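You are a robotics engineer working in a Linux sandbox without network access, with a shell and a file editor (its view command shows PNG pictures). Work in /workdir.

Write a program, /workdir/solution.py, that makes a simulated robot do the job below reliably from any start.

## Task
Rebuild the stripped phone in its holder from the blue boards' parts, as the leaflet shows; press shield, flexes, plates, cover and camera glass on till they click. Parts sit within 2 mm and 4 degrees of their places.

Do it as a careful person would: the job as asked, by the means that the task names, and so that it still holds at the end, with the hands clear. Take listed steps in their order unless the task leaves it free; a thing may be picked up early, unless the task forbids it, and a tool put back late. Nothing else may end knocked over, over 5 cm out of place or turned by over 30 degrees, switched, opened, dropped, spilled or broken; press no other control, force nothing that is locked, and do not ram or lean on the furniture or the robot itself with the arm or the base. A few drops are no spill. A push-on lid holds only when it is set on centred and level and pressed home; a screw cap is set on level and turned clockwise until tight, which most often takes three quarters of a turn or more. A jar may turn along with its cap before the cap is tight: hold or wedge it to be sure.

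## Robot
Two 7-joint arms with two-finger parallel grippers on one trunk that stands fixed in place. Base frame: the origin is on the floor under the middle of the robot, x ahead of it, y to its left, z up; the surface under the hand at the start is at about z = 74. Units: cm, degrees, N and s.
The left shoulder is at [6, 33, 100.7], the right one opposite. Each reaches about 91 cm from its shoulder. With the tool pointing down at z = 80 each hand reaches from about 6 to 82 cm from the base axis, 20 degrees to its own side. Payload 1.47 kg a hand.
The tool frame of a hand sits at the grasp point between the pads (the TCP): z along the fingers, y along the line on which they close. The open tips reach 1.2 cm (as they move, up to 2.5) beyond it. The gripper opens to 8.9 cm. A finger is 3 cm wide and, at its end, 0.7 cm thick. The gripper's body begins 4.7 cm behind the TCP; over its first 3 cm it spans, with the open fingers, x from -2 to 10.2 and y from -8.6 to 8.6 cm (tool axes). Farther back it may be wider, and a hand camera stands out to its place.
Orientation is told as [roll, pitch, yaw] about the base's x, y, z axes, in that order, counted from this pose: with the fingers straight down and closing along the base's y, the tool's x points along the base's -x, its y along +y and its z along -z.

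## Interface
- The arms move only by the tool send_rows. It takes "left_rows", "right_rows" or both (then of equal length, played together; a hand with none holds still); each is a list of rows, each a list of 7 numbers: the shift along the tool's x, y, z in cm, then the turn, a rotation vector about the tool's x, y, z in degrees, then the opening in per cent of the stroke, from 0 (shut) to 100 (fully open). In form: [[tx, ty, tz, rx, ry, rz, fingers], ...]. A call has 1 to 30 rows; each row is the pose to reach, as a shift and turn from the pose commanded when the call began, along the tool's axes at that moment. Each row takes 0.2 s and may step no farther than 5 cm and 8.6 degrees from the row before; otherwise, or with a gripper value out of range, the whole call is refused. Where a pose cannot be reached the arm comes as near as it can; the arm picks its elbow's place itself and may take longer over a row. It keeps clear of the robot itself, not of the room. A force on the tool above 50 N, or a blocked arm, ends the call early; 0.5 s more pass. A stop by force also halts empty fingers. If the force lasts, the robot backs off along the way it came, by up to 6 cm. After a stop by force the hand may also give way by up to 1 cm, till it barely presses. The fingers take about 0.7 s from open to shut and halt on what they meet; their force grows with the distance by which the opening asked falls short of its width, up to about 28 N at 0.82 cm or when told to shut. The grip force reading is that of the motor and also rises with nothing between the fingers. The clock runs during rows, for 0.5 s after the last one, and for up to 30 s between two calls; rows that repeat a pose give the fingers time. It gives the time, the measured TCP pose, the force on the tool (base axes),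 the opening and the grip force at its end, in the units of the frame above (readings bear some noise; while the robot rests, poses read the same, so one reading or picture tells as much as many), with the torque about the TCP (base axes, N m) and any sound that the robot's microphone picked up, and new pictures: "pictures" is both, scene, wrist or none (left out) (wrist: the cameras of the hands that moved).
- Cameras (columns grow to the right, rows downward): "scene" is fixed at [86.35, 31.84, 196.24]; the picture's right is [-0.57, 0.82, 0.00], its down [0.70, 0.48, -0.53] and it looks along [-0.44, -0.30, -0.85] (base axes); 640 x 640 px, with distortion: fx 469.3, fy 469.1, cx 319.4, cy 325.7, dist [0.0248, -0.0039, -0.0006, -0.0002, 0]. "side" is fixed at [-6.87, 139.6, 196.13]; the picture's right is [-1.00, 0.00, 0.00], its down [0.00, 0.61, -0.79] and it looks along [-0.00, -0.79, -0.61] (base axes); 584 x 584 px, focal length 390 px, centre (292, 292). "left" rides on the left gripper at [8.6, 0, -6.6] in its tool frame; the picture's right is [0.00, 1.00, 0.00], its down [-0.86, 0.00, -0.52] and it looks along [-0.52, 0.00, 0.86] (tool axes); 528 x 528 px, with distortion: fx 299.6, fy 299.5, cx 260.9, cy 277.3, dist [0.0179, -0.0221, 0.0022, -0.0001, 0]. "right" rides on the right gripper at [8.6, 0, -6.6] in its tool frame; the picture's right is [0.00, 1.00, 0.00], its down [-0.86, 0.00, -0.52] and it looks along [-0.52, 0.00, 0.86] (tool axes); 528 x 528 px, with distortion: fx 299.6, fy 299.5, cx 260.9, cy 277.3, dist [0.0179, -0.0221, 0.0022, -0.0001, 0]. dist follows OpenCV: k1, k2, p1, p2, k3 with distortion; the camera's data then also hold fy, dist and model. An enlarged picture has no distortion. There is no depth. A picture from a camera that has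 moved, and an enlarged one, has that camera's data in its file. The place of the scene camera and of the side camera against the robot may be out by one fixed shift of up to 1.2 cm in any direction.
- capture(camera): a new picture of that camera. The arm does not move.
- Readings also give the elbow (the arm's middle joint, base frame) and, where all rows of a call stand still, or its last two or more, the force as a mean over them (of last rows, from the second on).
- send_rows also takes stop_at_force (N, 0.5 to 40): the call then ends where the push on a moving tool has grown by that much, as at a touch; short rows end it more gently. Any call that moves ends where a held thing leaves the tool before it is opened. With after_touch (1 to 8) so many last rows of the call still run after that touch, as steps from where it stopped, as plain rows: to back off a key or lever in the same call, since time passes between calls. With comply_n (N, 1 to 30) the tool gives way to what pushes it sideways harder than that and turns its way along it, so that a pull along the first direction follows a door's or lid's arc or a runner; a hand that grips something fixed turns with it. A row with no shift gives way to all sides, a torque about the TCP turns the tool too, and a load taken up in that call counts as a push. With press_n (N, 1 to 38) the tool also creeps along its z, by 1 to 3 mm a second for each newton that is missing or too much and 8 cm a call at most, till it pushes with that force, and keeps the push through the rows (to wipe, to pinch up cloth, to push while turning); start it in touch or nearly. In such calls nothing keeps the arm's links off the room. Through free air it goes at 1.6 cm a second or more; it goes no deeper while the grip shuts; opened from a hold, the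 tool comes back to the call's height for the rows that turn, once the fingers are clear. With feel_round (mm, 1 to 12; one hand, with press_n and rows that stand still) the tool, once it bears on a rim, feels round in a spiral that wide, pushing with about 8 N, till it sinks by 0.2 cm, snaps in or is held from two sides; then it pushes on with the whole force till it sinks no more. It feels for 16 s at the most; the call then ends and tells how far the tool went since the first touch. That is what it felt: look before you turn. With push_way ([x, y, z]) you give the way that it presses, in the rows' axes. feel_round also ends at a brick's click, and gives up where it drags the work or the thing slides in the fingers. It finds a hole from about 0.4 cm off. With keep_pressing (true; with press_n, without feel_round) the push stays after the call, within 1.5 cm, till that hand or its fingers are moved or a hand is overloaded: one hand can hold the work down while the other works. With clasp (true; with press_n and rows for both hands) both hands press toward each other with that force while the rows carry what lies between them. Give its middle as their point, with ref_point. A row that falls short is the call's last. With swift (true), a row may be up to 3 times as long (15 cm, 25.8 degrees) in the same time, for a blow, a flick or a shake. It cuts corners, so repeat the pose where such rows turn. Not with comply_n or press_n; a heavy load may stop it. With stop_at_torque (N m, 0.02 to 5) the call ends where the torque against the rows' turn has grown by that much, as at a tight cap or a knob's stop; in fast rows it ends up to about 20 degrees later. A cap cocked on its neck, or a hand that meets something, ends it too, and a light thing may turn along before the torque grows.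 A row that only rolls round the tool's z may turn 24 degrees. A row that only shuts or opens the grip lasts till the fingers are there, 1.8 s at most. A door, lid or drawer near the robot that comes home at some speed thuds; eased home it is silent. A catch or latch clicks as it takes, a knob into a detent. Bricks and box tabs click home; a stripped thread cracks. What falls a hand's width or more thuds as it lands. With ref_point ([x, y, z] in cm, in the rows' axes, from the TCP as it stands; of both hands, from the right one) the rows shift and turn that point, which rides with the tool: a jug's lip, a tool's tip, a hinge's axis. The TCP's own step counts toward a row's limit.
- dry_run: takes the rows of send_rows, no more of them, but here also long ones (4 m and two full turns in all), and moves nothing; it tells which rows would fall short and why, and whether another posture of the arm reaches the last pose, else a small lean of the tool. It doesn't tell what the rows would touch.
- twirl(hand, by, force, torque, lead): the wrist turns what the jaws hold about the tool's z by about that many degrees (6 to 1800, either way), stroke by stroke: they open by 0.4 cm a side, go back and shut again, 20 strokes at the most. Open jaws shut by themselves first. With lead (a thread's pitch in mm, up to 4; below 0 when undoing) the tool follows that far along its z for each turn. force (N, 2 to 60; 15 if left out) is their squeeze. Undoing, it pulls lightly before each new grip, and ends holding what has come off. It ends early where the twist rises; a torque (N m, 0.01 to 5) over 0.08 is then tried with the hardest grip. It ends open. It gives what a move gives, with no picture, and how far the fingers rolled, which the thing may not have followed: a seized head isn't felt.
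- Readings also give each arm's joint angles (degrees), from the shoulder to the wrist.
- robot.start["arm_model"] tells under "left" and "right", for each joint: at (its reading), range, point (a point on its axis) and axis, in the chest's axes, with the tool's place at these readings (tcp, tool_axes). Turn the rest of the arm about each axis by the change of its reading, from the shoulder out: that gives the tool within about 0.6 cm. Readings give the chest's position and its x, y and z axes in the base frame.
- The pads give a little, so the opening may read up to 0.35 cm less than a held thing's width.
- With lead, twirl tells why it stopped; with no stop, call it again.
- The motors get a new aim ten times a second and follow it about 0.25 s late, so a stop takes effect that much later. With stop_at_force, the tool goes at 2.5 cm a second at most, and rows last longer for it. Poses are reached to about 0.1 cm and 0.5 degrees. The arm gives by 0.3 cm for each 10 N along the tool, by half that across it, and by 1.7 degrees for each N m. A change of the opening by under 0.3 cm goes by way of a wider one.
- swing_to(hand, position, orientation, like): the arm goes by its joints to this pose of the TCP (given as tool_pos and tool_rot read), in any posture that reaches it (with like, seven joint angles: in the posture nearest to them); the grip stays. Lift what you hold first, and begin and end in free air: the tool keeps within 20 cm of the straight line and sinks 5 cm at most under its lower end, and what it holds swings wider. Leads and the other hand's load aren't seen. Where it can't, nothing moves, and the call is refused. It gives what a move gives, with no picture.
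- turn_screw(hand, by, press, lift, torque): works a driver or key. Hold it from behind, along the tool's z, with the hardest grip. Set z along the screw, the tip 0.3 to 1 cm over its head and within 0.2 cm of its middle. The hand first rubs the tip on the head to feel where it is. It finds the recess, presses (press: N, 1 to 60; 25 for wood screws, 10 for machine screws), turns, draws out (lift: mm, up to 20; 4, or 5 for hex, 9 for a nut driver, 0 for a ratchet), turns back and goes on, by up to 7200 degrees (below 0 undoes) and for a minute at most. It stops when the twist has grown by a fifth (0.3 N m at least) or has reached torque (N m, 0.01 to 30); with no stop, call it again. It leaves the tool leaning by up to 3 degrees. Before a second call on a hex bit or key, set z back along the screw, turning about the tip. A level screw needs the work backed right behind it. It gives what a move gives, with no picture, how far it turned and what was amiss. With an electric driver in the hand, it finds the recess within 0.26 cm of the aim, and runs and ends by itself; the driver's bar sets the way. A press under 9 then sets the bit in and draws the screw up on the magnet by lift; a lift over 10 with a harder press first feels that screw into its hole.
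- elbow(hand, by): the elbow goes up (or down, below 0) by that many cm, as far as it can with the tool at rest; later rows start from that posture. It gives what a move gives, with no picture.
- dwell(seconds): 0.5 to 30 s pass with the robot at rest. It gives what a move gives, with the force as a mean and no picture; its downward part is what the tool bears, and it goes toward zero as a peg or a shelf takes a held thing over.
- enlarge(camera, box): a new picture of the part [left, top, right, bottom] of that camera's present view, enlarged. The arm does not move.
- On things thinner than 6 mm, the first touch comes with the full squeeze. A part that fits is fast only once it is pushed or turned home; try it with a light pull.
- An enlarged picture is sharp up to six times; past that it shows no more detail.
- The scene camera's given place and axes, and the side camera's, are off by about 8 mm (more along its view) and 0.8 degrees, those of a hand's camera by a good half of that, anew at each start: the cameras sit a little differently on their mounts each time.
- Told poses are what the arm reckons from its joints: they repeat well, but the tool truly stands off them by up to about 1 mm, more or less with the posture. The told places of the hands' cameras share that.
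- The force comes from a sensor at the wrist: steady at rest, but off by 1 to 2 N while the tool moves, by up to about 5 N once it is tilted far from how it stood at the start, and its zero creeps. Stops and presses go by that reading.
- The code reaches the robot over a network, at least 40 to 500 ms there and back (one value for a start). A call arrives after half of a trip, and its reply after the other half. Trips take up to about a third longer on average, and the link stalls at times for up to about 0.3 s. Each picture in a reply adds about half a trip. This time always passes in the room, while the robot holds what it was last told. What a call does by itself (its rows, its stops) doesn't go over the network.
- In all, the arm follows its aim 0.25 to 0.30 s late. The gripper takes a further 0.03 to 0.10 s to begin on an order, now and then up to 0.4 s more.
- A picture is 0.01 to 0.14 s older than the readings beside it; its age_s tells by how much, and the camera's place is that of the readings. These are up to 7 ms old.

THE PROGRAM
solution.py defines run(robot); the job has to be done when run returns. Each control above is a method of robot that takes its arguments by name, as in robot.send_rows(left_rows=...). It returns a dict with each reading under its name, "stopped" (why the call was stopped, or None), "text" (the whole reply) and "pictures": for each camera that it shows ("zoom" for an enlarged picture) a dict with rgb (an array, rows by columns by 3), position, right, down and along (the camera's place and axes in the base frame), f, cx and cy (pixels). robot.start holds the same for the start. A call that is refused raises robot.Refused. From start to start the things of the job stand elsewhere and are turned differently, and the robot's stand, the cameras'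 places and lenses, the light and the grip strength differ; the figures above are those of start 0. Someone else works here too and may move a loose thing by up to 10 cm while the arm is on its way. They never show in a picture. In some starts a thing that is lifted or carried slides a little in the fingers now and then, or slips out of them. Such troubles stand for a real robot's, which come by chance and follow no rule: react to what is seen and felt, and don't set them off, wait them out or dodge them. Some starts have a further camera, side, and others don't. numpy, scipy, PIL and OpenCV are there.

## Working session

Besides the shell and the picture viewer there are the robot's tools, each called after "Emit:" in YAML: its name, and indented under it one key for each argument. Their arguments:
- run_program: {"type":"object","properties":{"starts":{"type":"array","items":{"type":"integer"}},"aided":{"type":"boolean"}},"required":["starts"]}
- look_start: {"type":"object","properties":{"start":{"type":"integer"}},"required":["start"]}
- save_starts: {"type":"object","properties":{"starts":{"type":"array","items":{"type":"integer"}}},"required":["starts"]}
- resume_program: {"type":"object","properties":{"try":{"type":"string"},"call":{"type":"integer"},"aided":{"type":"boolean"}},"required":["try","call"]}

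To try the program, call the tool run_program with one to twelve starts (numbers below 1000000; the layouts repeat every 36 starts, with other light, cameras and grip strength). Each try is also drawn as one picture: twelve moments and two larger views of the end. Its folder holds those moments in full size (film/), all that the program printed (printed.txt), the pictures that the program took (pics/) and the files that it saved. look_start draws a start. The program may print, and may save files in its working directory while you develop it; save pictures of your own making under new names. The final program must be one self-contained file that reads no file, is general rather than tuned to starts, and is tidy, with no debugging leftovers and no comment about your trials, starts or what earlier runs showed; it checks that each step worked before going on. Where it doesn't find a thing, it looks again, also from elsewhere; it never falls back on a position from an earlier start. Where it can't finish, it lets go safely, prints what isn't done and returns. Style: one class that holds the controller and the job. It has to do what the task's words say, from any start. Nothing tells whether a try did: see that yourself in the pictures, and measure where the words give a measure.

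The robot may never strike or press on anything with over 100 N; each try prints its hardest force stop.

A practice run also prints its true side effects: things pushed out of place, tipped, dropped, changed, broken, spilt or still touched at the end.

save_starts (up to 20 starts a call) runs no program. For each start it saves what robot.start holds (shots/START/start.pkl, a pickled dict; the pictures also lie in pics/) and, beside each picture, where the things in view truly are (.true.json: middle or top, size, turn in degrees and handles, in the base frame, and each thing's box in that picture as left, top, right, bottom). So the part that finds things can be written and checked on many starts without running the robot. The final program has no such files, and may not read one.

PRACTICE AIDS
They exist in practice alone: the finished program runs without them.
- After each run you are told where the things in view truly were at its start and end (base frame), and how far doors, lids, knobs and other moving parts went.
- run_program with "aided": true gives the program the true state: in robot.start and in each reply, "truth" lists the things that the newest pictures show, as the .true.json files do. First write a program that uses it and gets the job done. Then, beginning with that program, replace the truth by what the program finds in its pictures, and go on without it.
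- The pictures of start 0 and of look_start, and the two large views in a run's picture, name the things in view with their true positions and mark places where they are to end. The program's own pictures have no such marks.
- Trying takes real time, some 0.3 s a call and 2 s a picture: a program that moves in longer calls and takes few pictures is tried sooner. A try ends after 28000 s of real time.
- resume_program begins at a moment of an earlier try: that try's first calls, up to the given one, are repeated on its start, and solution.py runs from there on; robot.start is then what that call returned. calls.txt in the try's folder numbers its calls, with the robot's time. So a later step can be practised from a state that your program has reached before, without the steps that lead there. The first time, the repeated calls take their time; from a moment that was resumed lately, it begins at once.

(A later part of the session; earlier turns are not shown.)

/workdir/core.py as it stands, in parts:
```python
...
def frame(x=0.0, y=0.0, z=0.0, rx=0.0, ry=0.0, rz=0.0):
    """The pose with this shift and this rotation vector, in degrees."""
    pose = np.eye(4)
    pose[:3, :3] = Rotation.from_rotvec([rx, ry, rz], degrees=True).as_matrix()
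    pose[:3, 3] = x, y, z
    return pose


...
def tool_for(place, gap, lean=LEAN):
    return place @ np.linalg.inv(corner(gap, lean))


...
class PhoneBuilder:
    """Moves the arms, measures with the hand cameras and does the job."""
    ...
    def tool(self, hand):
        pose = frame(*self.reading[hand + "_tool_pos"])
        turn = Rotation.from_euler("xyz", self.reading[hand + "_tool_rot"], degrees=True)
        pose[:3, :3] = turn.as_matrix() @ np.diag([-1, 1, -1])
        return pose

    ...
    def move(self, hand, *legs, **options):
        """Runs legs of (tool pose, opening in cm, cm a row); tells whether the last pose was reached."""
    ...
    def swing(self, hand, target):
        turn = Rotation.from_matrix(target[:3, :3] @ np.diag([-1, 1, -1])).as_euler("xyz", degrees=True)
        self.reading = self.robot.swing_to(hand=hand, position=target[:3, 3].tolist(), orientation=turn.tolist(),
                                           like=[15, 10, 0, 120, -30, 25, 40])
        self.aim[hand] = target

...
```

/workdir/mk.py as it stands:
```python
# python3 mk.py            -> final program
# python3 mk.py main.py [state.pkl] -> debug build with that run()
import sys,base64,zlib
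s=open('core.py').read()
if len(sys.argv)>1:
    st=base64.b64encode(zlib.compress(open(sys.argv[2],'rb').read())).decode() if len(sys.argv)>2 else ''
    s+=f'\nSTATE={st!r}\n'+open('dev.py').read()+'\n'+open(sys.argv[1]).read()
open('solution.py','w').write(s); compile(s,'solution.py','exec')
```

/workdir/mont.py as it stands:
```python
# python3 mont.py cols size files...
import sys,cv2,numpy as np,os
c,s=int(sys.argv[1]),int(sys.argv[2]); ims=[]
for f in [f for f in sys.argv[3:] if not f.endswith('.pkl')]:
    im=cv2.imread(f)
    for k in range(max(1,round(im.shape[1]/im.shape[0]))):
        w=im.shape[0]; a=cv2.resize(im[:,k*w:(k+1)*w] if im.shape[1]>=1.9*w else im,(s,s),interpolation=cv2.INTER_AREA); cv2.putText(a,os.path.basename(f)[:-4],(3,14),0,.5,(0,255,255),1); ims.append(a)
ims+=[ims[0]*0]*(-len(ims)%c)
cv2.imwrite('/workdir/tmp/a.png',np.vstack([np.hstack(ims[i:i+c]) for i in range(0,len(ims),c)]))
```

```bash
cd /workdir; grep -E '^(RESULT|HEIGHT|    down|    above|==)' runs/014_start0/printed.txt | cut -c1-150; grep '^  fit' runs/014_start0/printed.txt | awk '{print $2,$3}' | tr '\n' ' '; echo; grep '^  fit' runs/014_start0/printed.txt | grep -E 'at \[74\.[45].* -1\.' | sed 's/d=.*at//' 
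```

```text
== main board: state 22 t=42.9
    above [ 0.023 -0.08   0.391  0.202 -0.211  0.086]
    down [ 0.013 -0.045  0.171  0.302 -0.21   0.086]
RESULT main board [ 0.194 -0.031  0.     0.     0.    -0.489]
HEIGHT main board 0.108
== dock board: state 39 t=65.4
    above [ 0.076 -0.018  0.586  0.104  0.21  -0.193]
    down [ 0.055 -0.033  0.225  0.004  0.212 -0.193]
RESULT dock board [-0.096 -0.019  0.     0.     0.    -1.477]
HEIGHT dock board 0.024
== front camera: state 57 t=90.0
    above [ 0.042 -0.077  0.36  -0.    -0.     0.049]
    down [ 0.016 -0.047  0.13   0.    -0.07  -0.022]
RESULT front camera [ 0.132 -0.025  0.    -0.     0.    -0.612]
HEIGHT front camera 0.23
== ear speaker: state 75 t=113.5
    above [ 0.023 -0.006  0.44   0.     0.071 -0.067]
    down [0.049 0.004 0.1   0.001 0.141 0.004]
RESULT ear speaker [-0.002 -0.011  0.     0.    -0.    -0.379]
HEIGHT ear speaker 0.069
== wide camera: state 92 t=136.0
    above [ 0.08  -0.004  0.343  0.2   -0.07   0.066]
    down [ 0.09   0.006  0.073  0.2   -0.07   0.066]
RESULT wide camera [-0.024 -0.003  0.    -0.    -0.     3.684]
HEIGHT wide camera 0.059
== main camera: state 109 t=157.4
    above [-0.037 -0.023  0.48   0.002  0.283 -0.372]
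    down [-0.027 -0.023  0.12   0.002  0.283 -0.372]
RESULT main camera [ 0.005  0.009  0.    -0.     0.     0.111]
HEIGHT main camera None
== coin motor: state 126 t=179.2
    above [ 0.006  0.065  0.43  -0.3    0.282 -0.036]
    down [-0.014  0.015  0.01  -0.3    0.282 -0.036]
RESULT coin motor [0.173 0.21  0.    0.    0.    0.   ]
HEIGHT coin motor None
== headphone jack: state 144 t=204.9
    above [ 0.029  0.052  0.445  0.    -0.071 -0.315]
    down [ 0.019  0.022  0.065  0.    -0.071 -0.315]
RESULT headphone jack [-0.003  0.015 -0.     0.     0.    -1.604]
HEIGHT headphone jack 0.015
== speaker box: state 161 t=227.5
    above [ 0.007 -0.003  0.255  0.     0.     0.194]
    down [ 0.011  0.048  0.217  0.2   -0.07   0.123]
RESULT speaker box [ 0.124 -0.024  0.     0.     0.     1.774]
HEIGHT speaker box 0.142
== battery: state 178 t=249.6
    above [-0.044  0.003  0.343 -0.2   -0.071 -0.128]
    down [-0.05   0.048  0.134 -0.1    0.07  -0.186]
RESULT battery [0.094 0.088 0.    0.    0.    0.038]
HEIGHT battery 0.004
== end: state 195 t=271.3
f001_ q=0.89 f002_ q=0.95 f003_ q=0.99 f004_ q=0.99 f005_ q=0.93 f006_ q=0.98 f007_ q=1.00 f008_ q=0.99 f009_main_board q=1.00 f010_main_board q=0.94 f011_main_board q=0.98 f012_main_board q=0.93 f013_main_board q=0.87 f014_dock_board q=0.88 f015_dock_board q=0.77 f016_dock_board q=0.98 f017_dock_board q=0.95 f018_dock_board q=0.68 f019_front_camera q=1.00 f020_front_camera q=0.80 f021_front_camera q=0.98 f022_front_camera q=0.98 f023_front_camera q=0.83 f024_ear_speaker q=0.98 f025_ear_speaker q=0.64 f026_ear_speaker q=0.97 f027_ear_speaker q=0.96 f028_ear_speaker q=0.70 f029_wide_camera q=0.83 f030_wide_camera q=1.00 f031_wide_camera q=0.99 f032_wide_camera q=0.96 f033_wide_camera q=0.85 f034_main_camera q=0.73 f035_main_camera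 q=0.44 f036_main_camera q=0.98 f037_main_camera q=0.99 f038_main_camera q=0.63 f039_coin_motor q=0.80 f040_coin_motor q=0.29 f041_coin_motor q=0.92 f042_coin_motor q=0.97 f043_coin_motor q=0.25 f044_headphone_jack q=0.95 f045_headphone_jack q=0.78 f046_headphone_jack q=0.95 f047_headphone_jack q=0.98 f048_headphone_jack q=0.81 f049_speaker_box q=0.93 f050_speaker_box q=0.89 f051_speaker_box q=0.98 f052_speaker_box q=0.92 f053_speaker_box q=0.87 f054_battery q=0.88 f055_battery q=0.90 f056_battery q=0.96 f057_battery q=0.84 f058_battery q=0.74 
  fit f003_ q=0.99  [74.493 -1.651 75.65 ] -90.03
  fit f007_ q=1.00  [74.472 -1.488 75.605] -90.01
  fit f008_ q=0.99  [74.488 -1.583 75.634] -90.04
  fit f011_main_board q=0.98  [74.498 -1.604 75.668] -90.08
  fit f012_main_board q=0.93  [74.508 -1.535 75.672] -90.10
  fit f016_dock_board q=0.98  [74.519 -1.48  75.61 ] -90.01
  fit f017_dock_board q=0.95  [74.532 -1.513 75.637] -90.03
  fit f021_front_camera q=0.98  [74.527 -1.538 75.673] -90.05
  fit f022_front_camera q=0.98  [74.515 -1.534 75.705] -90.09
  fit f026_ear_speaker q=0.97  [74.546 -1.497 75.676] -90.06
  fit f027_ear_speaker q=0.96  [74.465 -1.535 75.708] -89.97
  fit f031_wide_camera q=0.99  [74.497 -1.509 75.65 ] -89.95
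  fit f032_wide_camera q=0.96  [74.483 -1.5   75.694] -89.99
  fit f036_main_camera q=0.98  [74.52  -1.525 75.695] -89.95
  fit f037_main_camera q=0.99  [74.499 -1.513 75.707] -90.03
  fit f041_coin_motor q=0.92  [74.429 -1.467 75.553] -90.09
  fit f042_coin_motor q=0.97  [74.442 -1.457 75.563] -90.01
  fit f046_headphone_jack q=0.95  [74.445 -1.415 75.592] -90.05
  fit f047_headphone_jack q=0.98  [74.459 -1.479 75.603] -89.95
  fit f051_speaker_box q=0.98  [74.491 -1.525 75.608] -90.12
  fit f052_speaker_box q=0.92  [74.512 -1.548 75.597] -89.96
  fit f056_battery q=0.96  [74.446 -1.52  75.609] -90.00
  fit f057_battery q=0.84  [74.481 -1.516 75.639] -89.98
```

```bash
cd /workdir && python3 - <<'E'
import re
L=open('runs/014_start0/printed.txt').read().split('\n')
on=False
for l in L:
    if l.startswith('=='): on=any(k in l for k in ('main board','main camera'))
    if on: print(l[:170])
E
```

```text
== main board: state 22 t=42.9
#23 t45.3 l tip [61.064 19.713 77.028] yaw -83.6 tilt [-0.2  0. ] gap 3.48 0.0N F [1.8, -0.4, 1.2] 
  fit f009_main_board q=1.00 d=[-0.039 -0.02   0.     0.     0.    -0.369] at [60.622 19.717 75.296] -83.54
#25 t47.4 l tip [61.043 19.73  75.358] yaw -83.0 tilt [-0.2 -0. ] gap 3.48 0.1N F [1.8, -0.3, 1.6] 
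#26 t48.5 l tip [61.067 19.733 75.315] yaw -83.1 tilt [-0.2  0. ] gap 2.68 6.1N F [1.5, 0.1, 1.5] 
#27 t50.0 l tip [61.087 19.673 77.075] yaw -83.1 tilt [-0.2  0. ] gap 2.68 6.5N F [1.9, -0.4, 1.0] 
#28 t52.7 l tip [74.147  2.164 76.664] yaw -89.7 tilt [-0.3  0.2] gap 2.68 6.1N F [2.2, -0.2, 0.9] 
  fit f010_main_board q=0.94 d=[ 0.015  0.026  0.     0.    -0.     0.051] at [73.729  2.184 76.645] -90.08
  fit f011_main_board q=0.98 d=[ 0.022  0.01   0.034 -0.024  0.011 -0.049] at [74.498 -1.604 75.668] -90.08
#31 t54.4 l tip [74.041  2.104 76.057] yaw -89.6 tilt [ 0.  -0.2] gap 2.68 5.8N F [1.4, -0.5, 1.1] 
    above [ 0.023 -0.08   0.391  0.202 -0.211  0.086]
#32 t56.4 l tip [74.076  2.114 75.839] yaw -89.6 tilt [ 0.1 -0.2] gap 2.68 6.2N F [1.9, -0.4, 2.2] 
    down [ 0.013 -0.045  0.171  0.302 -0.21   0.086]
#33 t57.8 l tip [74.122  2.164 75.843] yaw -89.6 tilt [ 0.1 -0.2] gap 2.81 0.1N F [1.4, -0.3, 1.5] 
#34 t59.6 l tip [73.94   2.167 77.534] yaw -89.6 tilt [ 0.1 -0.1] gap 4.8 0.0N F [1.8, -0.1, 1.2] 
  fit f012_main_board q=0.93 d=[-0.048  0.02   0.038 -0.016  0.004 -0.064] at [74.508 -1.535 75.672] -90.10
  fit f013_main_board q=0.87 d=[ 0.194 -0.031  0.     0.     0.    -0.489] at [73.683  2.123 75.652] -90.59
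RESULT main board [ 0.194 -0.031  0.     0.     0.    -0.489]
#37 t62.1 l tip [73.667  2.566 76.837] yaw -90.6 tilt [ 0.1 -0.1] gap 0.0 21.7N F [2.1, -0.5, 0.9] 
#38 t64.1 l tip [73.703  2.577 76.054] yaw -90.6 tilt [-0.2  0.3] gap 0.0 21.5N F [1.6, -0.1, 1.9] stopped in row 7 (left hand): the force on the tool changed by as much 
HEIGHT main board 0.108
#39 t65.4 l tip [73.723  2.677 77.474] yaw -90.6 tilt [-0.2  0.3] gap 0.0 21.8N F [1.8, -0.7, 1.0] 
== main camera: state 109 t=157.4
#110 t159.5 l tip [53.548 11.566 76.896] yaw -83.3 tilt [0.  0.1] gap 2.08 0.0N F [1.7, -0.7, 1.5] 
  fit f034_main_camera q=0.73 d=[ 0.005 -0.026  0.     0.     0.     2.328] at [54.031 11.631 75.296] -80.84
#112 t161.5 l tip [53.642 11.533 75.836] yaw -80.7 tilt [0.  0.1] gap 2.08 0.0N F [1.5, -0.7, 1.4] 
#113 t162.6 l tip [53.564 11.601 75.835] yaw -80.7 tilt [0.  0.1] gap 1.0 0.0N F [1.8, -0.2, 1.0] 
#114 t164.1 l tip [53.574 11.601 77.555] yaw -80.7 tilt [0.  0.1] gap 1.0 0.1N F [1.5, -0.2, 1.4] 
#115 t166.8 l tip [76.044  4.138 77.327] yaw -89.6 tilt [0.2 0.1] gap 1.0 0.0N F [1.9, -0.9, 1.6] 
  fit f035_main_camera q=0.44 d=[ 0.    -0.049  0.     0.    -0.     0.04 ] at [76.463  4.094 76.79 ] -89.77
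  fit f036_main_camera q=0.98 d=[-0.058  0.031  0.062 -0.021 -0.03   0.09 ] at [74.52  -1.525 75.695] -89.95
#118 t168.7 l tip [76.024  4.309 76.665] yaw -90.2 tilt [0.  0.4] gap 1.0 0.0N F [1.7, -0.7, 1.2] 
    above [-0.037 -0.023  0.48   0.002  0.283 -0.372]
#119 t170.6 l tip [76.024  4.299 76.305] yaw -90.2 tilt [0.  0.4] gap 1.0 0.1N F [1.8, -0.6, 1.3] 
    down [-0.027 -0.023  0.12   0.002  0.283 -0.372]
#120 t171.8 l tip [76.033  4.299 76.306] yaw -90.2 tilt [0.  0.4] gap 1.48 0.0N F [1.4, -0.3, 1.5] 
#121 t173.6 l tip [75.993  4.355 77.98 ] yaw -90.2 tilt [-0.1  0.1] gap 3.48 0.1N F [2.0, -0.5, 1.2] 
  fit f037_main_camera q=0.99 d=[-0.069  0.011  0.073 -0.011 -0.051  0.01 ] at [74.499 -1.513 75.707] -90.03
  fit f038_main_camera q=0.63 d=[ 0.005  0.009  0.    -0.     0.     0.111] at [76.461  4.23  75.664] -89.91
RESULT main camera [ 0.005  0.009  0.    -0.     0.     0.111]
#124 t175.6 l tip [76.438  4.181 77.305] yaw -89.7 tilt [-0.1  0.1] gap 0.0 22.9N F [1.9, -0.2, 1.4] 
#125 t177.8 l tip [76.408  4.181 76.105] yaw -89.7 tilt [-0.1  0.1] gap 0.0 22.3N F [1.9, -0.2, 1.6] 
HEIGHT main camera None
#126 t179.2 l tip [76.398  4.157 77.435] yaw -89.7 tilt [-0.1  0.1] gap 0.0 22.6N F [1.8, -0.5, 1.3] 
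```

```bash
cd /workdir && python3 - <<'E'
L=open('runs/014_start0/printed.txt').read().split('\n')
on=False
for l in L:
    if l.startswith('=='): on=any(k in l for k in ('coin motor',))
    if on: print(l[:200])
E
cd runs/014_start0; python3 ../../mont.py 4 450 f034*.jpg f039*.jpg f040*.jpg f043*.jpg f013*.jpg f023*.jpg f053*.jpg f057*.jpg
```

```text
== coin motor: state 126 t=179.2
#127 t182.5 l tip [52.094 30.011 89.889] yaw -90.0 tilt [-13.9  -0.2] gap 0.0 22.9N F [1.1, -0.5, 0.7] 
#128 t185.0 r tip [ 64.328 -30.797  76.932] yaw -78.1 tilt [-0.2  0.1] gap 1.8 0.1N F [0.3, 0.1, -0.3] 
  fit f039_coin_motor q=0.80 d=[ 0.004 -0.05   0.     0.     0.     0.002] at [ 64.224 -30.883  75.297] -78.11
#130 t187.0 r tip [ 64.187 -31.007  75.463] yaw -78.1 tilt [-0.1 -0.3] gap 1.8 0.0N F [0.3, 0.4, -0.4] 
#131 t188.2 r tip [ 64.173 -31.007  75.532] yaw -78.2 tilt [ 0.3 -0.3] gap 0.88 15.9N F [0.0, -0.8, 2.0] 
#132 t189.4 r tip [ 64.084 -30.988  75.741] yaw -78.1 tilt [ 0.3 -0.3] gap 0.6 0.1N F [0.2, 0.0, 0.5] stopped in row 3 (right hand): the held thing left the tool; the commanded 
#133 t192.6 r tip [76.266 -6.202 76.891] yaw -90.1 tilt [ 0.3 -0.4] gap 0.6 0.0N F [0.0, 0.0, -0.5] 
  fit f040_coin_motor q=0.29 d=[ 0.066  0.173 -0.     0.    -0.     0.   ] at [76.523 -6.157 76.647] -90.05
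  fit f041_coin_motor q=0.92 d=[-0.022 -0.042 -0.052  0.004 -0.032 -0.079] at [74.429 -1.467 75.553] -90.09
#136 t194.5 r tip [76.131 -6.132 76.347] yaw -90.2 tilt [0. 0.] gap 0.6 0.0N F [0.4, 0.0, -0.4] 
    above [ 0.006  0.065  0.43  -0.3    0.282 -0.036]
#137 t196.4 r tip [76.081 -6.112 75.927] yaw -90.2 tilt [0. 0.] gap 0.6 0.0N F [0.2, 0.1, -0.3] 
    down [-0.014  0.015  0.01  -0.3    0.282 -0.036]
#138 t197.6 r tip [76.107 -6.112 75.922] yaw -90.2 tilt [0. 0.] gap 1.12 0.0N F [0.5, 0.2, -0.2] 
#139 t199.4 r tip [76.096 -6.122 77.583] yaw -90.2 tilt [0. 0.] gap 3.12 0.0N F [0.0, 0.2, -0.2] 
  fit f042_coin_motor q=0.97 d=[-0.031 -0.03  -0.042 -0.011 -0.077  0.001] at [74.442 -1.457 75.563] -90.01
  fit f043_coin_motor q=0.25 d=[0.173 0.21  0.    0.    0.    0.   ] at [76.701 -6.24  75.581] -90.01
RESULT coin motor [0.173 0.21  0.    0.    0.    0.   ]
#142 t201.3 r tip [76.632 -5.998 76.926] yaw -90.1 tilt [0.  0.1] gap 0.0 22.4N F [0.4, -0.1, -0.3] 
#143 t203.6 r tip [76.677 -6.062 75.807] yaw -90.2 tilt [ 0.1 -0. ] gap 0.0 22.0N F [0.3, 0.1, -0.4] 
HEIGHT coin motor None
#144 t204.9 r tip [76.642 -6.042 77.136] yaw -90.2 tilt [0. 0.] gap 0.0 21.9N F [0.4, -0.1, -0.4] 
```

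View /workdir/tmp/a.png

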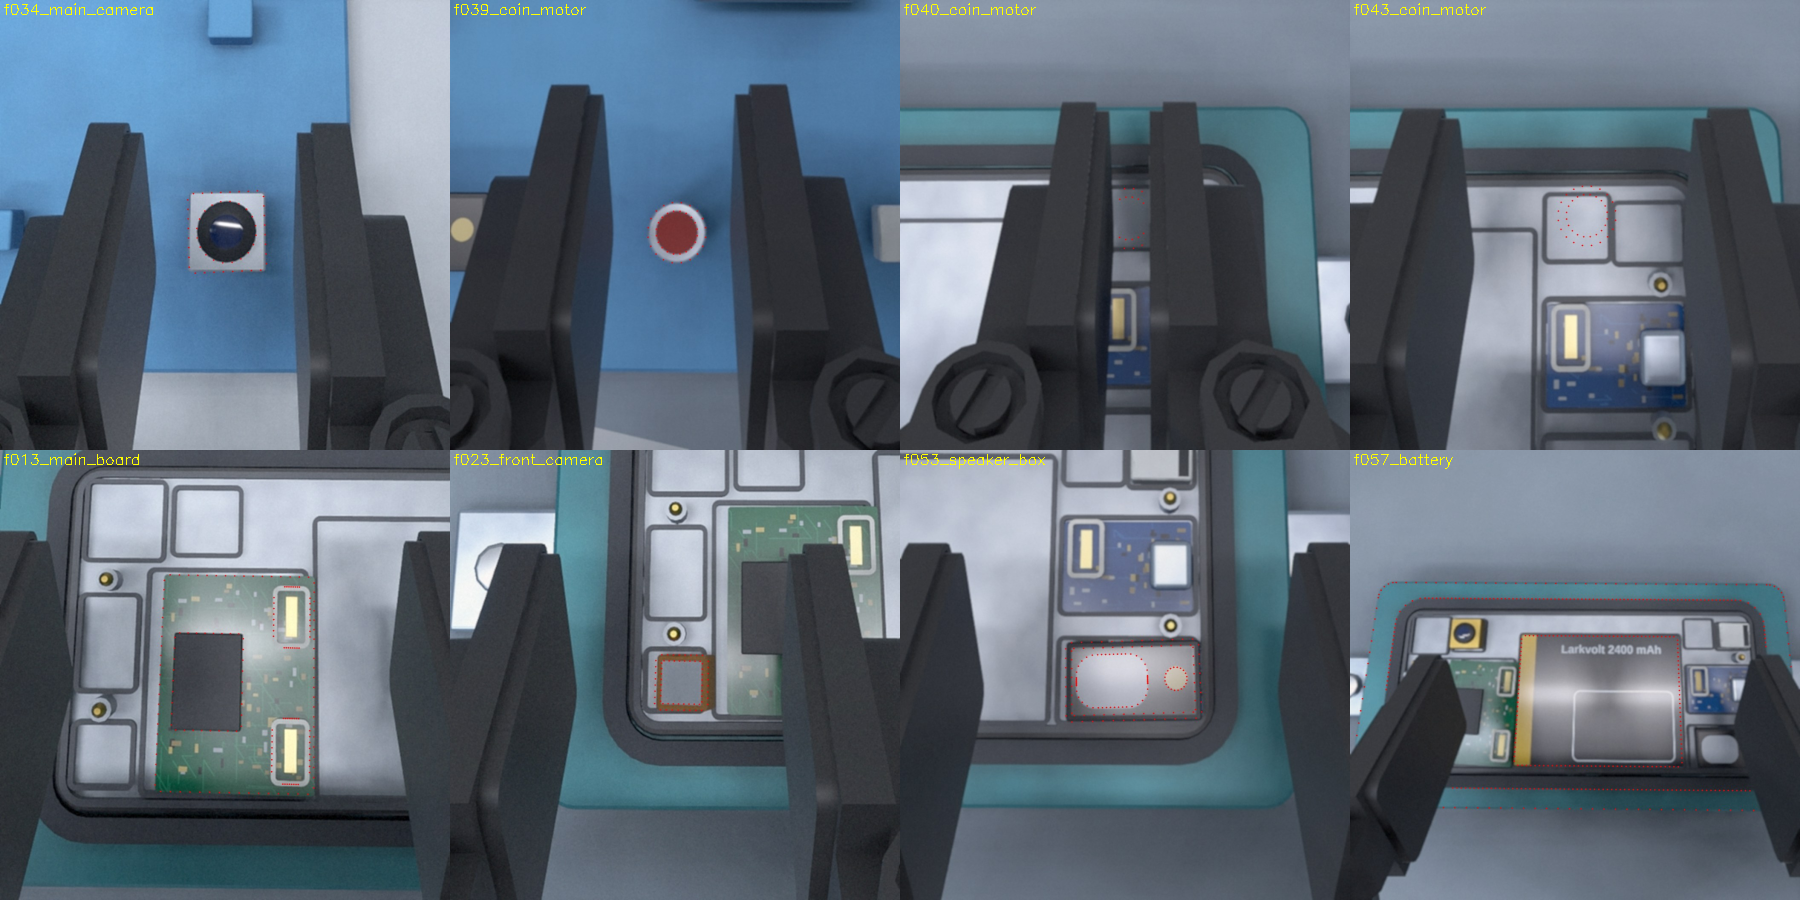

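```bash
cd /workdir && grep -E 'gap (0\.[6-9]|1\.0)[0-9]* ([3-9]|1[0-9])\.' runs/014_start0/printed.txt | cut -c1-120; sed -n 128,134p runs/014_start0/calls.txt | cut -c1-400; ls runs/014_start0/film; ls runs/014_start0/pics | tail -5
```

```text
#62 t97.6 l tip [53.592 15.807 75.66 ] yaw -83.3 tilt [0.3 0.1] gap 0.92 7.1N F [1.8, -0.4, 1.3] 
#63 t99.1 l tip [53.532 15.827 77.39 ] yaw -83.3 tilt [0.3 0.1] gap 0.92 7.2N F [2.1, -0.4, 1.0] 
#64 t101.8 l tip [72.562  4.274 76.959] yaw -89.9 tilt [0.2 0.1] gap 0.92 7.7N F [1.8, -0.3, 1.4] 
#67 t103.6 l tip [72.417  4.224 76.37 ] yaw -89.9 tilt [0.3 0.1] gap 0.92 7.3N F [1.8, -0.1, 1.1] 
#68 t105.5 l tip [72.447  4.25  76.14 ] yaw -90.0 tilt [ 0.3 -0. ] gap 0.92 7.2N F [1.9, 0.1, 3.4] 
#79 t119.1 l tip [53.37  20.065 75.498] yaw -83.2 tilt [0.1 0.4] gap 0.92 7.5N F [1.6, -0.1, 1.3] 
#80 t120.6 l tip [53.28  20.055 77.278] yaw -83.2 tilt [0.1 0.4] gap 0.92 7.1N F [1.6, -0.3, 1.3] 
#81 t123.5 l tip [74.577  4.377 76.91 ] yaw -90.0 tilt [0.3 0.1] gap 0.92 7.3N F [2.1, -0.5, 0.9] 
#84 t125.6 l tip [74.457  4.444 76.288] yaw -90.0 tilt [0.1 0.5] gap 0.92 7.3N F [4.3, -0.9, 2.1] 
#85 t127.5 l tip [74.467  4.419 75.948] yaw -89.9 tilt [0.1 0.6] gap 0.92 7.4N F [2.8, -0.4, 3.3] 
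#96 t141.0 l tip [57.943 12.128 75.451] yaw -82.5 tilt [-0.1  0.4] gap 1.08 7.2N F [2.0, -0.8, 1.2] 
#97 t142.5 l tip [57.984 12.164 77.251] yaw -82.6 tilt [-0.1  0.3] gap 1.08 6.7N F [1.6, -0.4, 1.2] 
#98 t145.0 l tip [76.261  2.768 76.854] yaw -89.9 tilt [0.1 0.4] gap 1.08 7.6N F [2.3, -0.3, 1.3] 
#101 t146.9 l tip [76.311  2.77  76.144] yaw -89.5 tilt [0.1 0.3] gap 1.08 7.1N F [1.3, -0.4, 1.3] 
#102 t148.8 l tip [76.321  2.76  75.874] yaw -89.5 tilt [0.1 0.3] gap 1.08 7.7N F [2.1, -0.6, 1.8] 
#131 t188.2 r tip [ 64.173 -31.007  75.532] yaw -78.2 tilt [ 0.3 -0.3] gap 0.88 15.9N F [0.0, -0.8, 2.0] 
#148 t210.8 r tip [ 64.921 -34.817  75.66 ] yaw -78.4 tilt [-0.2  0.1] gap 1.08 6.7N F [0.3, 0.3, -0.4] 
#149 t212.5 r tip [ 64.991 -34.797  77.46 ] yaw -78.4 tilt [-0.2  0.1] gap 1.08 6.8N F [0.4, 0.2, -0.5] 
#150 t215.6 r tip [76.381 -7.32  77.059] yaw -89.7 tilt [-0.3 -0.1] gap 1.08 7.1N F [0.2, 0.2, -0.3] 
#153 t217.3 r tip [76.386 -7.281 76.48 ] yaw -90.1 tilt [-0.2 -0. ] gap 1.08 7.1N F [0.5, 0.0, -0.3] 
#154 t219.2 r tip [76.356 -7.271 76.1  ] yaw -90.1 tilt [-0.2 -0. ] gap 1.08 6.7N F [0.4, 0.1, -0.2] 
128 185.0 s send_rows
129 185.2 s enlarge
130 187.0 s send_rows
131 188.2 s send_rows
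132 189.4 s send_rows
133 192.6 s send_rows
134 192.8 s enlarge
00_0s.png
01_18s.png
02_36s.png
03_58s.png
04_78s.png
05_95s.png
06_116s.png
07_138s.png
08_163s.png
09_204s.png
10_241s.png
11_271s.png
219_zoom.png
224_zoom.json
224_zoom.png
225_zoom.json
225_zoom.png
```

View /workdir/runs/014_start0/film.png

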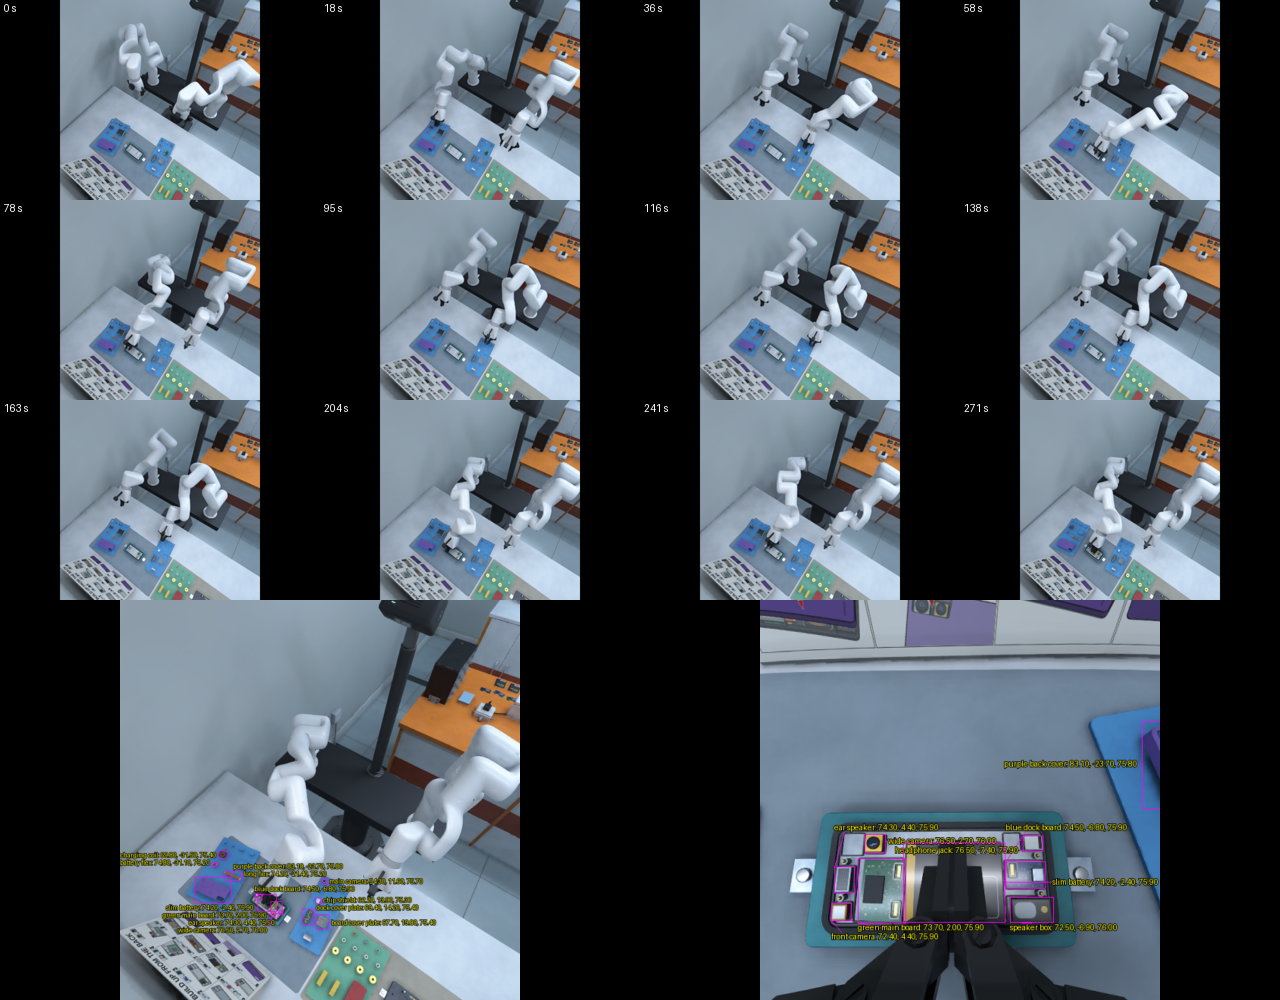

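```bash
cd /workdir/runs/014_start0 && python3 - <<'E'
import cv2,numpy as np
a=cv2.imread('film/11_271s.png'); print(a.shape)
s=a.shape[0]/640
c=cv2.resize(a[int(340*s):int(480*s),int(110*s):int(250*s)],(600,600),interpolation=cv2.INTER_CUBIC)
b=cv2.resize(cv2.imread('f044_headphone_jack.jpg'),(600,600)); d=cv2.resize(cv2.imread('f049_speaker_box.jpg'),(600,600))
cv2.imwrite('/workdir/tmp/a.png',np.hstack([c,b,d]))
E
```

```text
(400, 640, 3)
```

View /workdir/tmp/a.png

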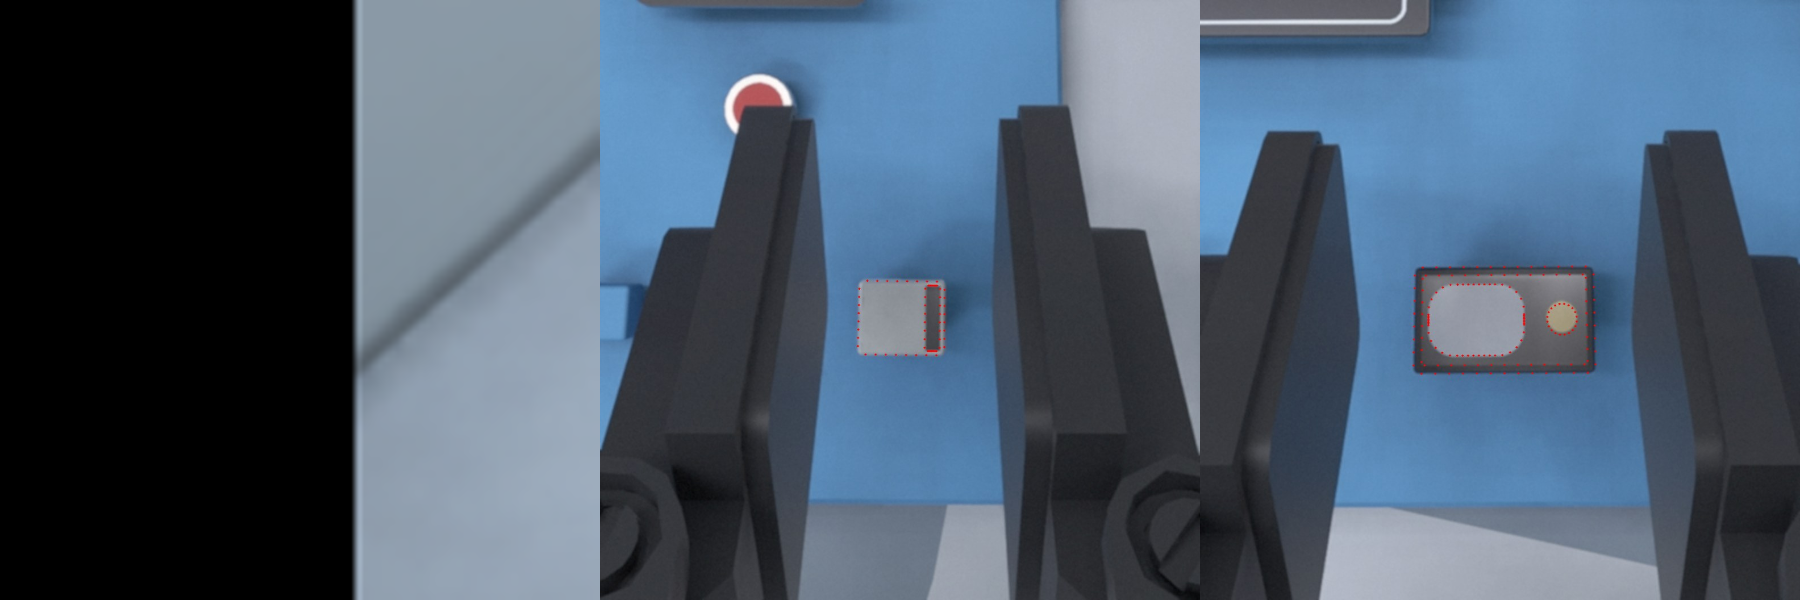

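```bash
cd /workdir
cat > m2.py <<'E'
def run(robot):
    b=PhoneBuilder(robot); h='right'
    T0=tool_for(frame(74.1,-2.3,76.6,rz=-90),1); b.swing(h,frame(-4,0,12)@T0); b.move(h,(frame(z=3)@T0,1,4),(T0,1,1))
    print(b.reading['text']); print(b.reading.keys())
    d=robot.dry_run(right_rows=[[0,0,0,0,0,0,11]]); print(d['text'], d.keys())
    def W(d):
        T=T0.copy(); T[:3,3]+=d[:3]; T[:3,:3]=frame(0,0,0,*d[3:])[:3,:3]@T0[:3,:3]; return T
    def err(T1):
        T=b.tool(h); return np.r_[T[:3,3]-T1[:3,3],Rotation.from_matrix(T[:3,:3]@T1[:3,:3].T).as_rotvec(degrees=True)].round(2)
    rng=np.random.default_rng(0)
    for i in range(12):
        T=W(rng.uniform(-1,1,6)*[.1,.1,.05,.4,.4,.4]*(1 if i<8 else 5)*[1,1,1 if i<8 else .2,1,1,1])
        turn = Rotation.from_matrix(T[:3, :3] @ np.diag([-1, 1, -1])).as_euler("xyz", degrees=True)
        t=b.reading['t']
        try: b.reading=robot.swing_to(hand=h,position=T[:3,3].tolist(),orientation=turn.tolist(),like=list(b.reading[h+'_joint angles']))
        except robot.Refused as e: print('refused',e); continue
        b.aim[h]=T
        if i==0: print(b.reading['text'])
        print('swing',err(T),round(b.reading['t']-t,1),b.reading[h+'_joint angles'])
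        T=frame(z=-.3)@T; b.move(h,(T,1,.1)); print('  down',err(T))
        b.move(h,(T,1.4,.1)); print('  open',err(T)); b.move(h,(frame(z=.3)@T,1,1))
E
python3 mk.py m2.py
```

```text
(no output)
```

Emit:
run_program:
  starts: [0]

```text
start 0: the program ran to its end; ended at 64 s after 51 calls; force stops 0; side effects: none; picture: runs/015_start0/film.png
truly, at the start (base frame, cm): green main board middle [60.7, 19.8, 75.5], turned -83.0 degrees; blue dock board middle [62.3, -21.3, 75.5], turned -78.0 degrees; ear speaker middle [53.1, 20.0, 75.5], turned -83.0 degrees; front camera middle [53.6, 15.9, 75.6], turned -83.0 degrees; main camera middle [54.1, 11.7, 75.7], turned -83.0 degrees; wide camera middle [58.0, 12.2, 75.7], turned -83.0 degrees; speaker box middle [63.4, -26.6, 75.6], turned -78.0 degrees; coin motor middle [64.2, -30.9, 75.5], turned -78.0 degrees; headphone jack middle [65.1, -34.8, 75.6], turned -78.0 degrees; slim battery middle [68.4, -21.4, 75.5], turned -78.0 degrees; charging coil middle [69.8, -31.5, 75.4], turned -78.0 degrees; chip shield middle [62.2, 13.9, 75.3], turned -83.0 degrees; long flex middle [74.2, -21.4, 75.2], turned -78.0 degrees; battery flex middle [74.8, -31.1, 75.2], turned -78.0 degrees; board cover plate middle [67.7, 19.8, 75.4], turned -83.0 degrees; dock cover plate middle [69.4, 14.2, 75.4], turned -83.0 degrees
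truly, at the end (base frame, cm): green main board middle [60.7, 19.8, 75.5], turned -83.0 degrees; blue dock board middle [62.3, -21.3, 75.5], turned -78.0 degrees; ear speaker middle [53.1, 20.0, 75.5], turned -83.0 degrees; front camera middle [53.6, 15.9, 75.6], turned -83.0 degrees; main camera middle [54.1, 11.7, 75.7], turned -83.0 degrees; wide camera middle [58.0, 12.2, 75.7], turned -83.0 degrees; speaker box middle [63.4, -26.6, 75.6], turned -78.0 degrees; slim battery middle [68.4, -21.4, 75.5], turned -78.0 degrees; charging coil middle [69.8, -31.5, 75.4], turned -78.0 degrees; chip shield middle [62.2, 13.9, 75.3], turned -83.0 degrees; long flex middle [74.2, -21.4, 75.2], turned -78.0 degrees; battery flex middle [74.8, -31.1, 75.2], turned -78.0 degrees; board cover plate middle [67.7, 19.8, 75.4], turned -83.0 degrees; dock cover plate middle [69.4, 14.2, 75.4], turned -83.0 degrees; purple back cover middle [83.1, -23.7, 75.8], turned -78.0 degrees; camera glass middle [75.4, 18.5, 75.5], turned -83.0 degrees
ght_ft_force: [-0.1, -0.4, 0.2]
right_wrist_torque: [0.04, 0.03, 0.04]
right_finger_gap: 1.04
right_gripper_force: 0.0
right_joint angles: [46.6, 53.0, -29.2, 90.0, -39.7, 2.8, 74.6]
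right_elbow: [25.79, -15.81, 114.69]
chest position: [-0.0, 0.01, 100.71]
chest axes: [[1.0, 0.0, 0.0], [0.0, 1.0, 0.0], [0.0, 0.0, 1.0]]
swing [-0.03  0.01 -0.01 -0.11 -0.25  0.08] 1.1 [46.6, 53.0, -29.2, 90.0, -39.7, 2.8, 74.6]
  down [-0.01 -0.01  0.01 -0.04 -0.25  0.15]
  open [-0.02 -0.02 -0.01 -0.11 -0.25  0.08]
swing [ 0.01  0.07  0.    0.08 -0.26  0.02] 0.9 [46.6, 53.0, -29.1, 90.0, -39.1, 2.9, 75.2]
  down [ 0.    0.01  0.03  0.08 -0.26  0.12]
  open [ 0.    0.01  0.02  0.08 -0.26  0.12]
swing [ 0.05 -0.02  0.02 -0.02 -0.19  0.18] 0.9 [46.1, 52.8, -28.6, 89.8, -39.4, 3.1, 74.2]
  down [ 0.04 -0.03  0.06 -0.02 -0.09  0.18]
  open [ 0.03 -0.03  0.03 -0.02 -0.09  0.18]
swing [-0.04  0.03 -0.05  0.02  0.06  0.1 ] 1.0 [46.6, 52.9, -29.0, 90.2, -39.4, 2.9, 74.5]
  down [ 0.   -0.01  0.07  0.02  0.06  0.1 ]
  open [ 0.   -0.01 -0.03  0.02  0.06  0.1 ]
swing [ 0.01  0.02  0.04  0.04 -0.15  0.1 ] 0.9 [46.4, 52.8, -29.1, 90.3, -39.1, 2.2, 74.6]
  down [-0.02  0.02  0.02  0.04 -0.15  0.1 ]
  open [-0.03  0.01  0.    0.04 -0.15  0.1 ]
swing [-0.04  0.06  0.01  0.25 -0.02 -0.12] 1.0 [46.7, 53.0, -29.3, 90.1, -38.8, 2.6, 75.0]
  down [-0.02  0.01  0.04  0.25 -0.02 -0.12]
  open [-0.04  0.    0.    0.25  0.08 -0.12]
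swing [-0.04  0.02  0.02 -0.17  0.14 -0.14] 0.9 [46.8, 52.8, -29.0, 89.9, -38.8, 3.7, 74.4]
  down [-0.02  0.03 -0.04 -0.17  0.14 -0.14]
  open [-0.02  0.02 -0.03 -0.17  0.14 -0.14]
swing [ 0.02  0.    0.04 -0.38  0.02  0.03] 0.9 [47.0, 53.1, -29.8, 90.2, -39.1, 2.3, 74.8]
  down [ 0.02  0.01 -0.01 -0.31  0.02  0.1 ]
  open [0.03 0.01 0.01 0.11 0.32 0.13]
swing [ 0.04  0.01 -0.   -0.09  0.1  -0.05] 1.0 [46.3, 52.1, -26.9, 89.3, -37.7, 7.6, 73.1]
  down [ 0.03  0.05 -0.03 -0.09  0.1  -0.05]
  open [ 0.03  0.05 -0.03 -0.09  0.1  -0.05]
swing [-0.09  0.05  0.02  0.19  0.04  0.02] 1.1 [49.5, 53.6, -32.9, 91.6, -38.5, 0.9, 78.5]
  down [-0.01  0.02  0.04  0.19  0.04  0.02]
  open [-0.01  0.01  0.01  0.19  0.04  0.02]
swing [-0.   -0.09  0.03  0.17 -0.19 -0.09] 1.0 [48.2, 53.5, -32.0, 91.4, -39.5, -0.2, 76.4]
  down [-0.   -0.03 -0.04  0.17 -0.09 -0.09]
  open [-0.   -0.03 -0.04  0.17 -0.09 -0.09]
swing [ 0.   -0.02  0.02  0.22 -0.15  0.05] 1.0 [46.4, 52.5, -28.3, 90.2, -39.7, 3.2, 72.7]
  down [-0.03  0.03 -0.01  0.22 -0.15  0.15]
  open [ 0.   -0.01 -0.02 -0.01  0.24  0.14]
```

```bash
cd /workdir && cut -c1-400 runs/015_start0/printed.txt | grep -v '^left_' | head -60
```

```text
t: 6.8
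right_tool_pos: [73.41, -2.26, 79.45]
right_tool_rot: [-0.4, 45.2, 179.6]
right_ft_force: [-0.3, -0.1, 0.4]
right_wrist_torque: [0.02, 0.04, 0.0]
right_finger_gap: 1.04
right_gripper_force: 0.1
right_joint angles: [46.9, 53.1, -29.6, 90.1, -39.4, 2.5, 75.5]
right_elbow: [25.8, -15.69, 114.71]
right joints allow a turn about the tool's z of: [180.0, -270.0]
chest position: [-0.0, 0.01, 100.71]
chest axes: [[1.0, 0.0, 0.0], [0.0, 1.0, 0.0], [0.0, 0.0, 1.0]]
dict_keys(['stopped', 'text', 't', 'left_tool_pos', 'left_tool_rot', 'left_ft_force', 'left_wrist_torque', 'left_finger_gap', 'left_gripper_force', 'left_joint angles', 'left_elbow', 'right_tool_pos', 'right_tool_rot', 'right_ft_force', 'right_wrist_torque', 'right_finger_gap', 'right_gripper_force', 'right_joint angles', 'right_elbow', "right joints allow a turn about the tool's z of", 'chest pos
every row is in reach dict_keys(['stopped', 'text', 'every row is in reach', 'pictures'])
t: 7.9
right_tool_pos: [73.39, -2.34, 79.37]
right_tool_rot: [0.7, 45.0, -179.1]
right_ft_force: [-0.1, -0.4, 0.2]
right_wrist_torque: [0.04, 0.03, 0.04]
right_finger_gap: 1.04
right_gripper_force: 0.0
right_joint angles: [46.6, 53.0, -29.2, 90.0, -39.7, 2.8, 74.6]
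right_elbow: [25.79, -15.81, 114.69]
chest position: [-0.0, 0.01, 100.71]
chest axes: [[1.0, 0.0, 0.0], [0.0, 1.0, 0.0], [0.0, 0.0, 1.0]]
swing [-0.03  0.01 -0.01 -0.11 -0.25  0.08] 1.1 [46.6, 53.0, -29.2, 90.0, -39.7, 2.8, 74.6]
  down [-0.01 -0.01  0.01 -0.04 -0.25  0.15]
  open [-0.02 -0.02 -0.01 -0.11 -0.25  0.08]
swing [ 0.01  0.07  0.    0.08 -0.26  0.02] 0.9 [46.6, 53.0, -29.1, 90.0, -39.1, 2.9, 75.2]
  down [ 0.    0.01  0.03  0.08 -0.26  0.12]
  open [ 0.    0.01  0.02  0.08 -0.26  0.12]
swing [ 0.05 -0.02  0.02 -0.02 -0.19  0.18] 0.9 [46.1, 52.8, -28.6, 89.8, -39.4, 3.1, 74.2]
  down [ 0.04 -0.03  0.06 -0.02 -0.09  0.18]
  open [ 0.03 -0.03  0.03 -0.02 -0.09  0.18]
swing [-0.04  0.03 -0.05  0.02  0.06  0.1 ] 1.0 [46.6, 52.9, -29.0, 90.2, -39.4, 2.9, 74.5]
  down [ 0.   -0.01  0.07  0.02  0.06  0.1 ]
  open [ 0.   -0.01 -0.03  0.02  0.06  0.1 ]
swing [ 0.01  0.02  0.04  0.04 -0.15  0.1 ] 0.9 [46.4, 52.8, -29.1, 90.3, -39.1, 2.2, 74.6]
  down [-0.02  0.02  0.02  0.04 -0.15  0.1 ]
  open [-0.03  0.01  0.    0.04 -0.15  0.1 ]
swing [-0.04  0.06  0.01  0.25 -0.02 -0.12] 1.0 [46.7, 53.0, -29.3, 90.1, -38.8, 2.6, 75.0]
  down [-0.02  0.01  0.04  0.25 -0.02 -0.12]
  open [-0.04  0.    0.    0.25  0.08 -0.12]
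swing [-0.04  0.02  0.02 -0.17  0.14 -0.14] 0.9 [46.8, 52.8, -29.0, 89.9, -38.8, 3.7, 74.4]
  down [-0.02  0.03 -0.04 -0.17  0.14 -0.14]
  open [-0.02  0.02 -0.03 -0.17  0.14 -0.14]
swing [ 0.02  0.    0.04 -0.38  0.02  0.03] 0.9 [47.0, 53.1, -29.8, 90.2, -39.1, 2.3, 74.8]
  down [ 0.02  0.01 -0.01 -0.31  0.02  0.1 ]
  open [0.03 0.01 0.01 0.11 0.32 0.13]
swing [ 0.04  0.01 -0.   -0.09  0.1  -0.05] 1.0 [46.3, 52.1, -26.9, 89.3, -37.7, 7.6, 73.1]
  down [ 0.03  0.05 -0.03 -0.09  0.1  -0.05]
  open [ 0.03  0.05 -0.03 -0.09  0.1  -0.05]
swing [-0.09  0.05  0.02  0.19  0.04  0.02] 1.1 [49.5, 53.6, -32.9, 91.6, -38.5, 0.9, 78.5]
  down [-0.01  0.02  0.04  0.19  0.04  0.02]
  open [-0.01  0.01  0.01  0.19  0.04  0.02]
swing [-0.   -0.09  0.03  0.17 -0.19 -0.09] 1.0 [48.2, 53.5, -32.0, 91.4, -39.5, -0.2, 76.4]
  down [-0.   -0.03 -0.04  0.17 -0.09 -0.09]
  open [-0.   -0.03 -0.04  0.17 -0.09 -0.09]
swing [ 0.   -0.02  0.02  0.22 -0.15  0.05] 1.0 [46.4, 52.5, -28.3, 90.2, -39.7, 3.2, 72.7]
  down [-0.03  0.03 -0.01  0.22 -0.15  0.15]
```

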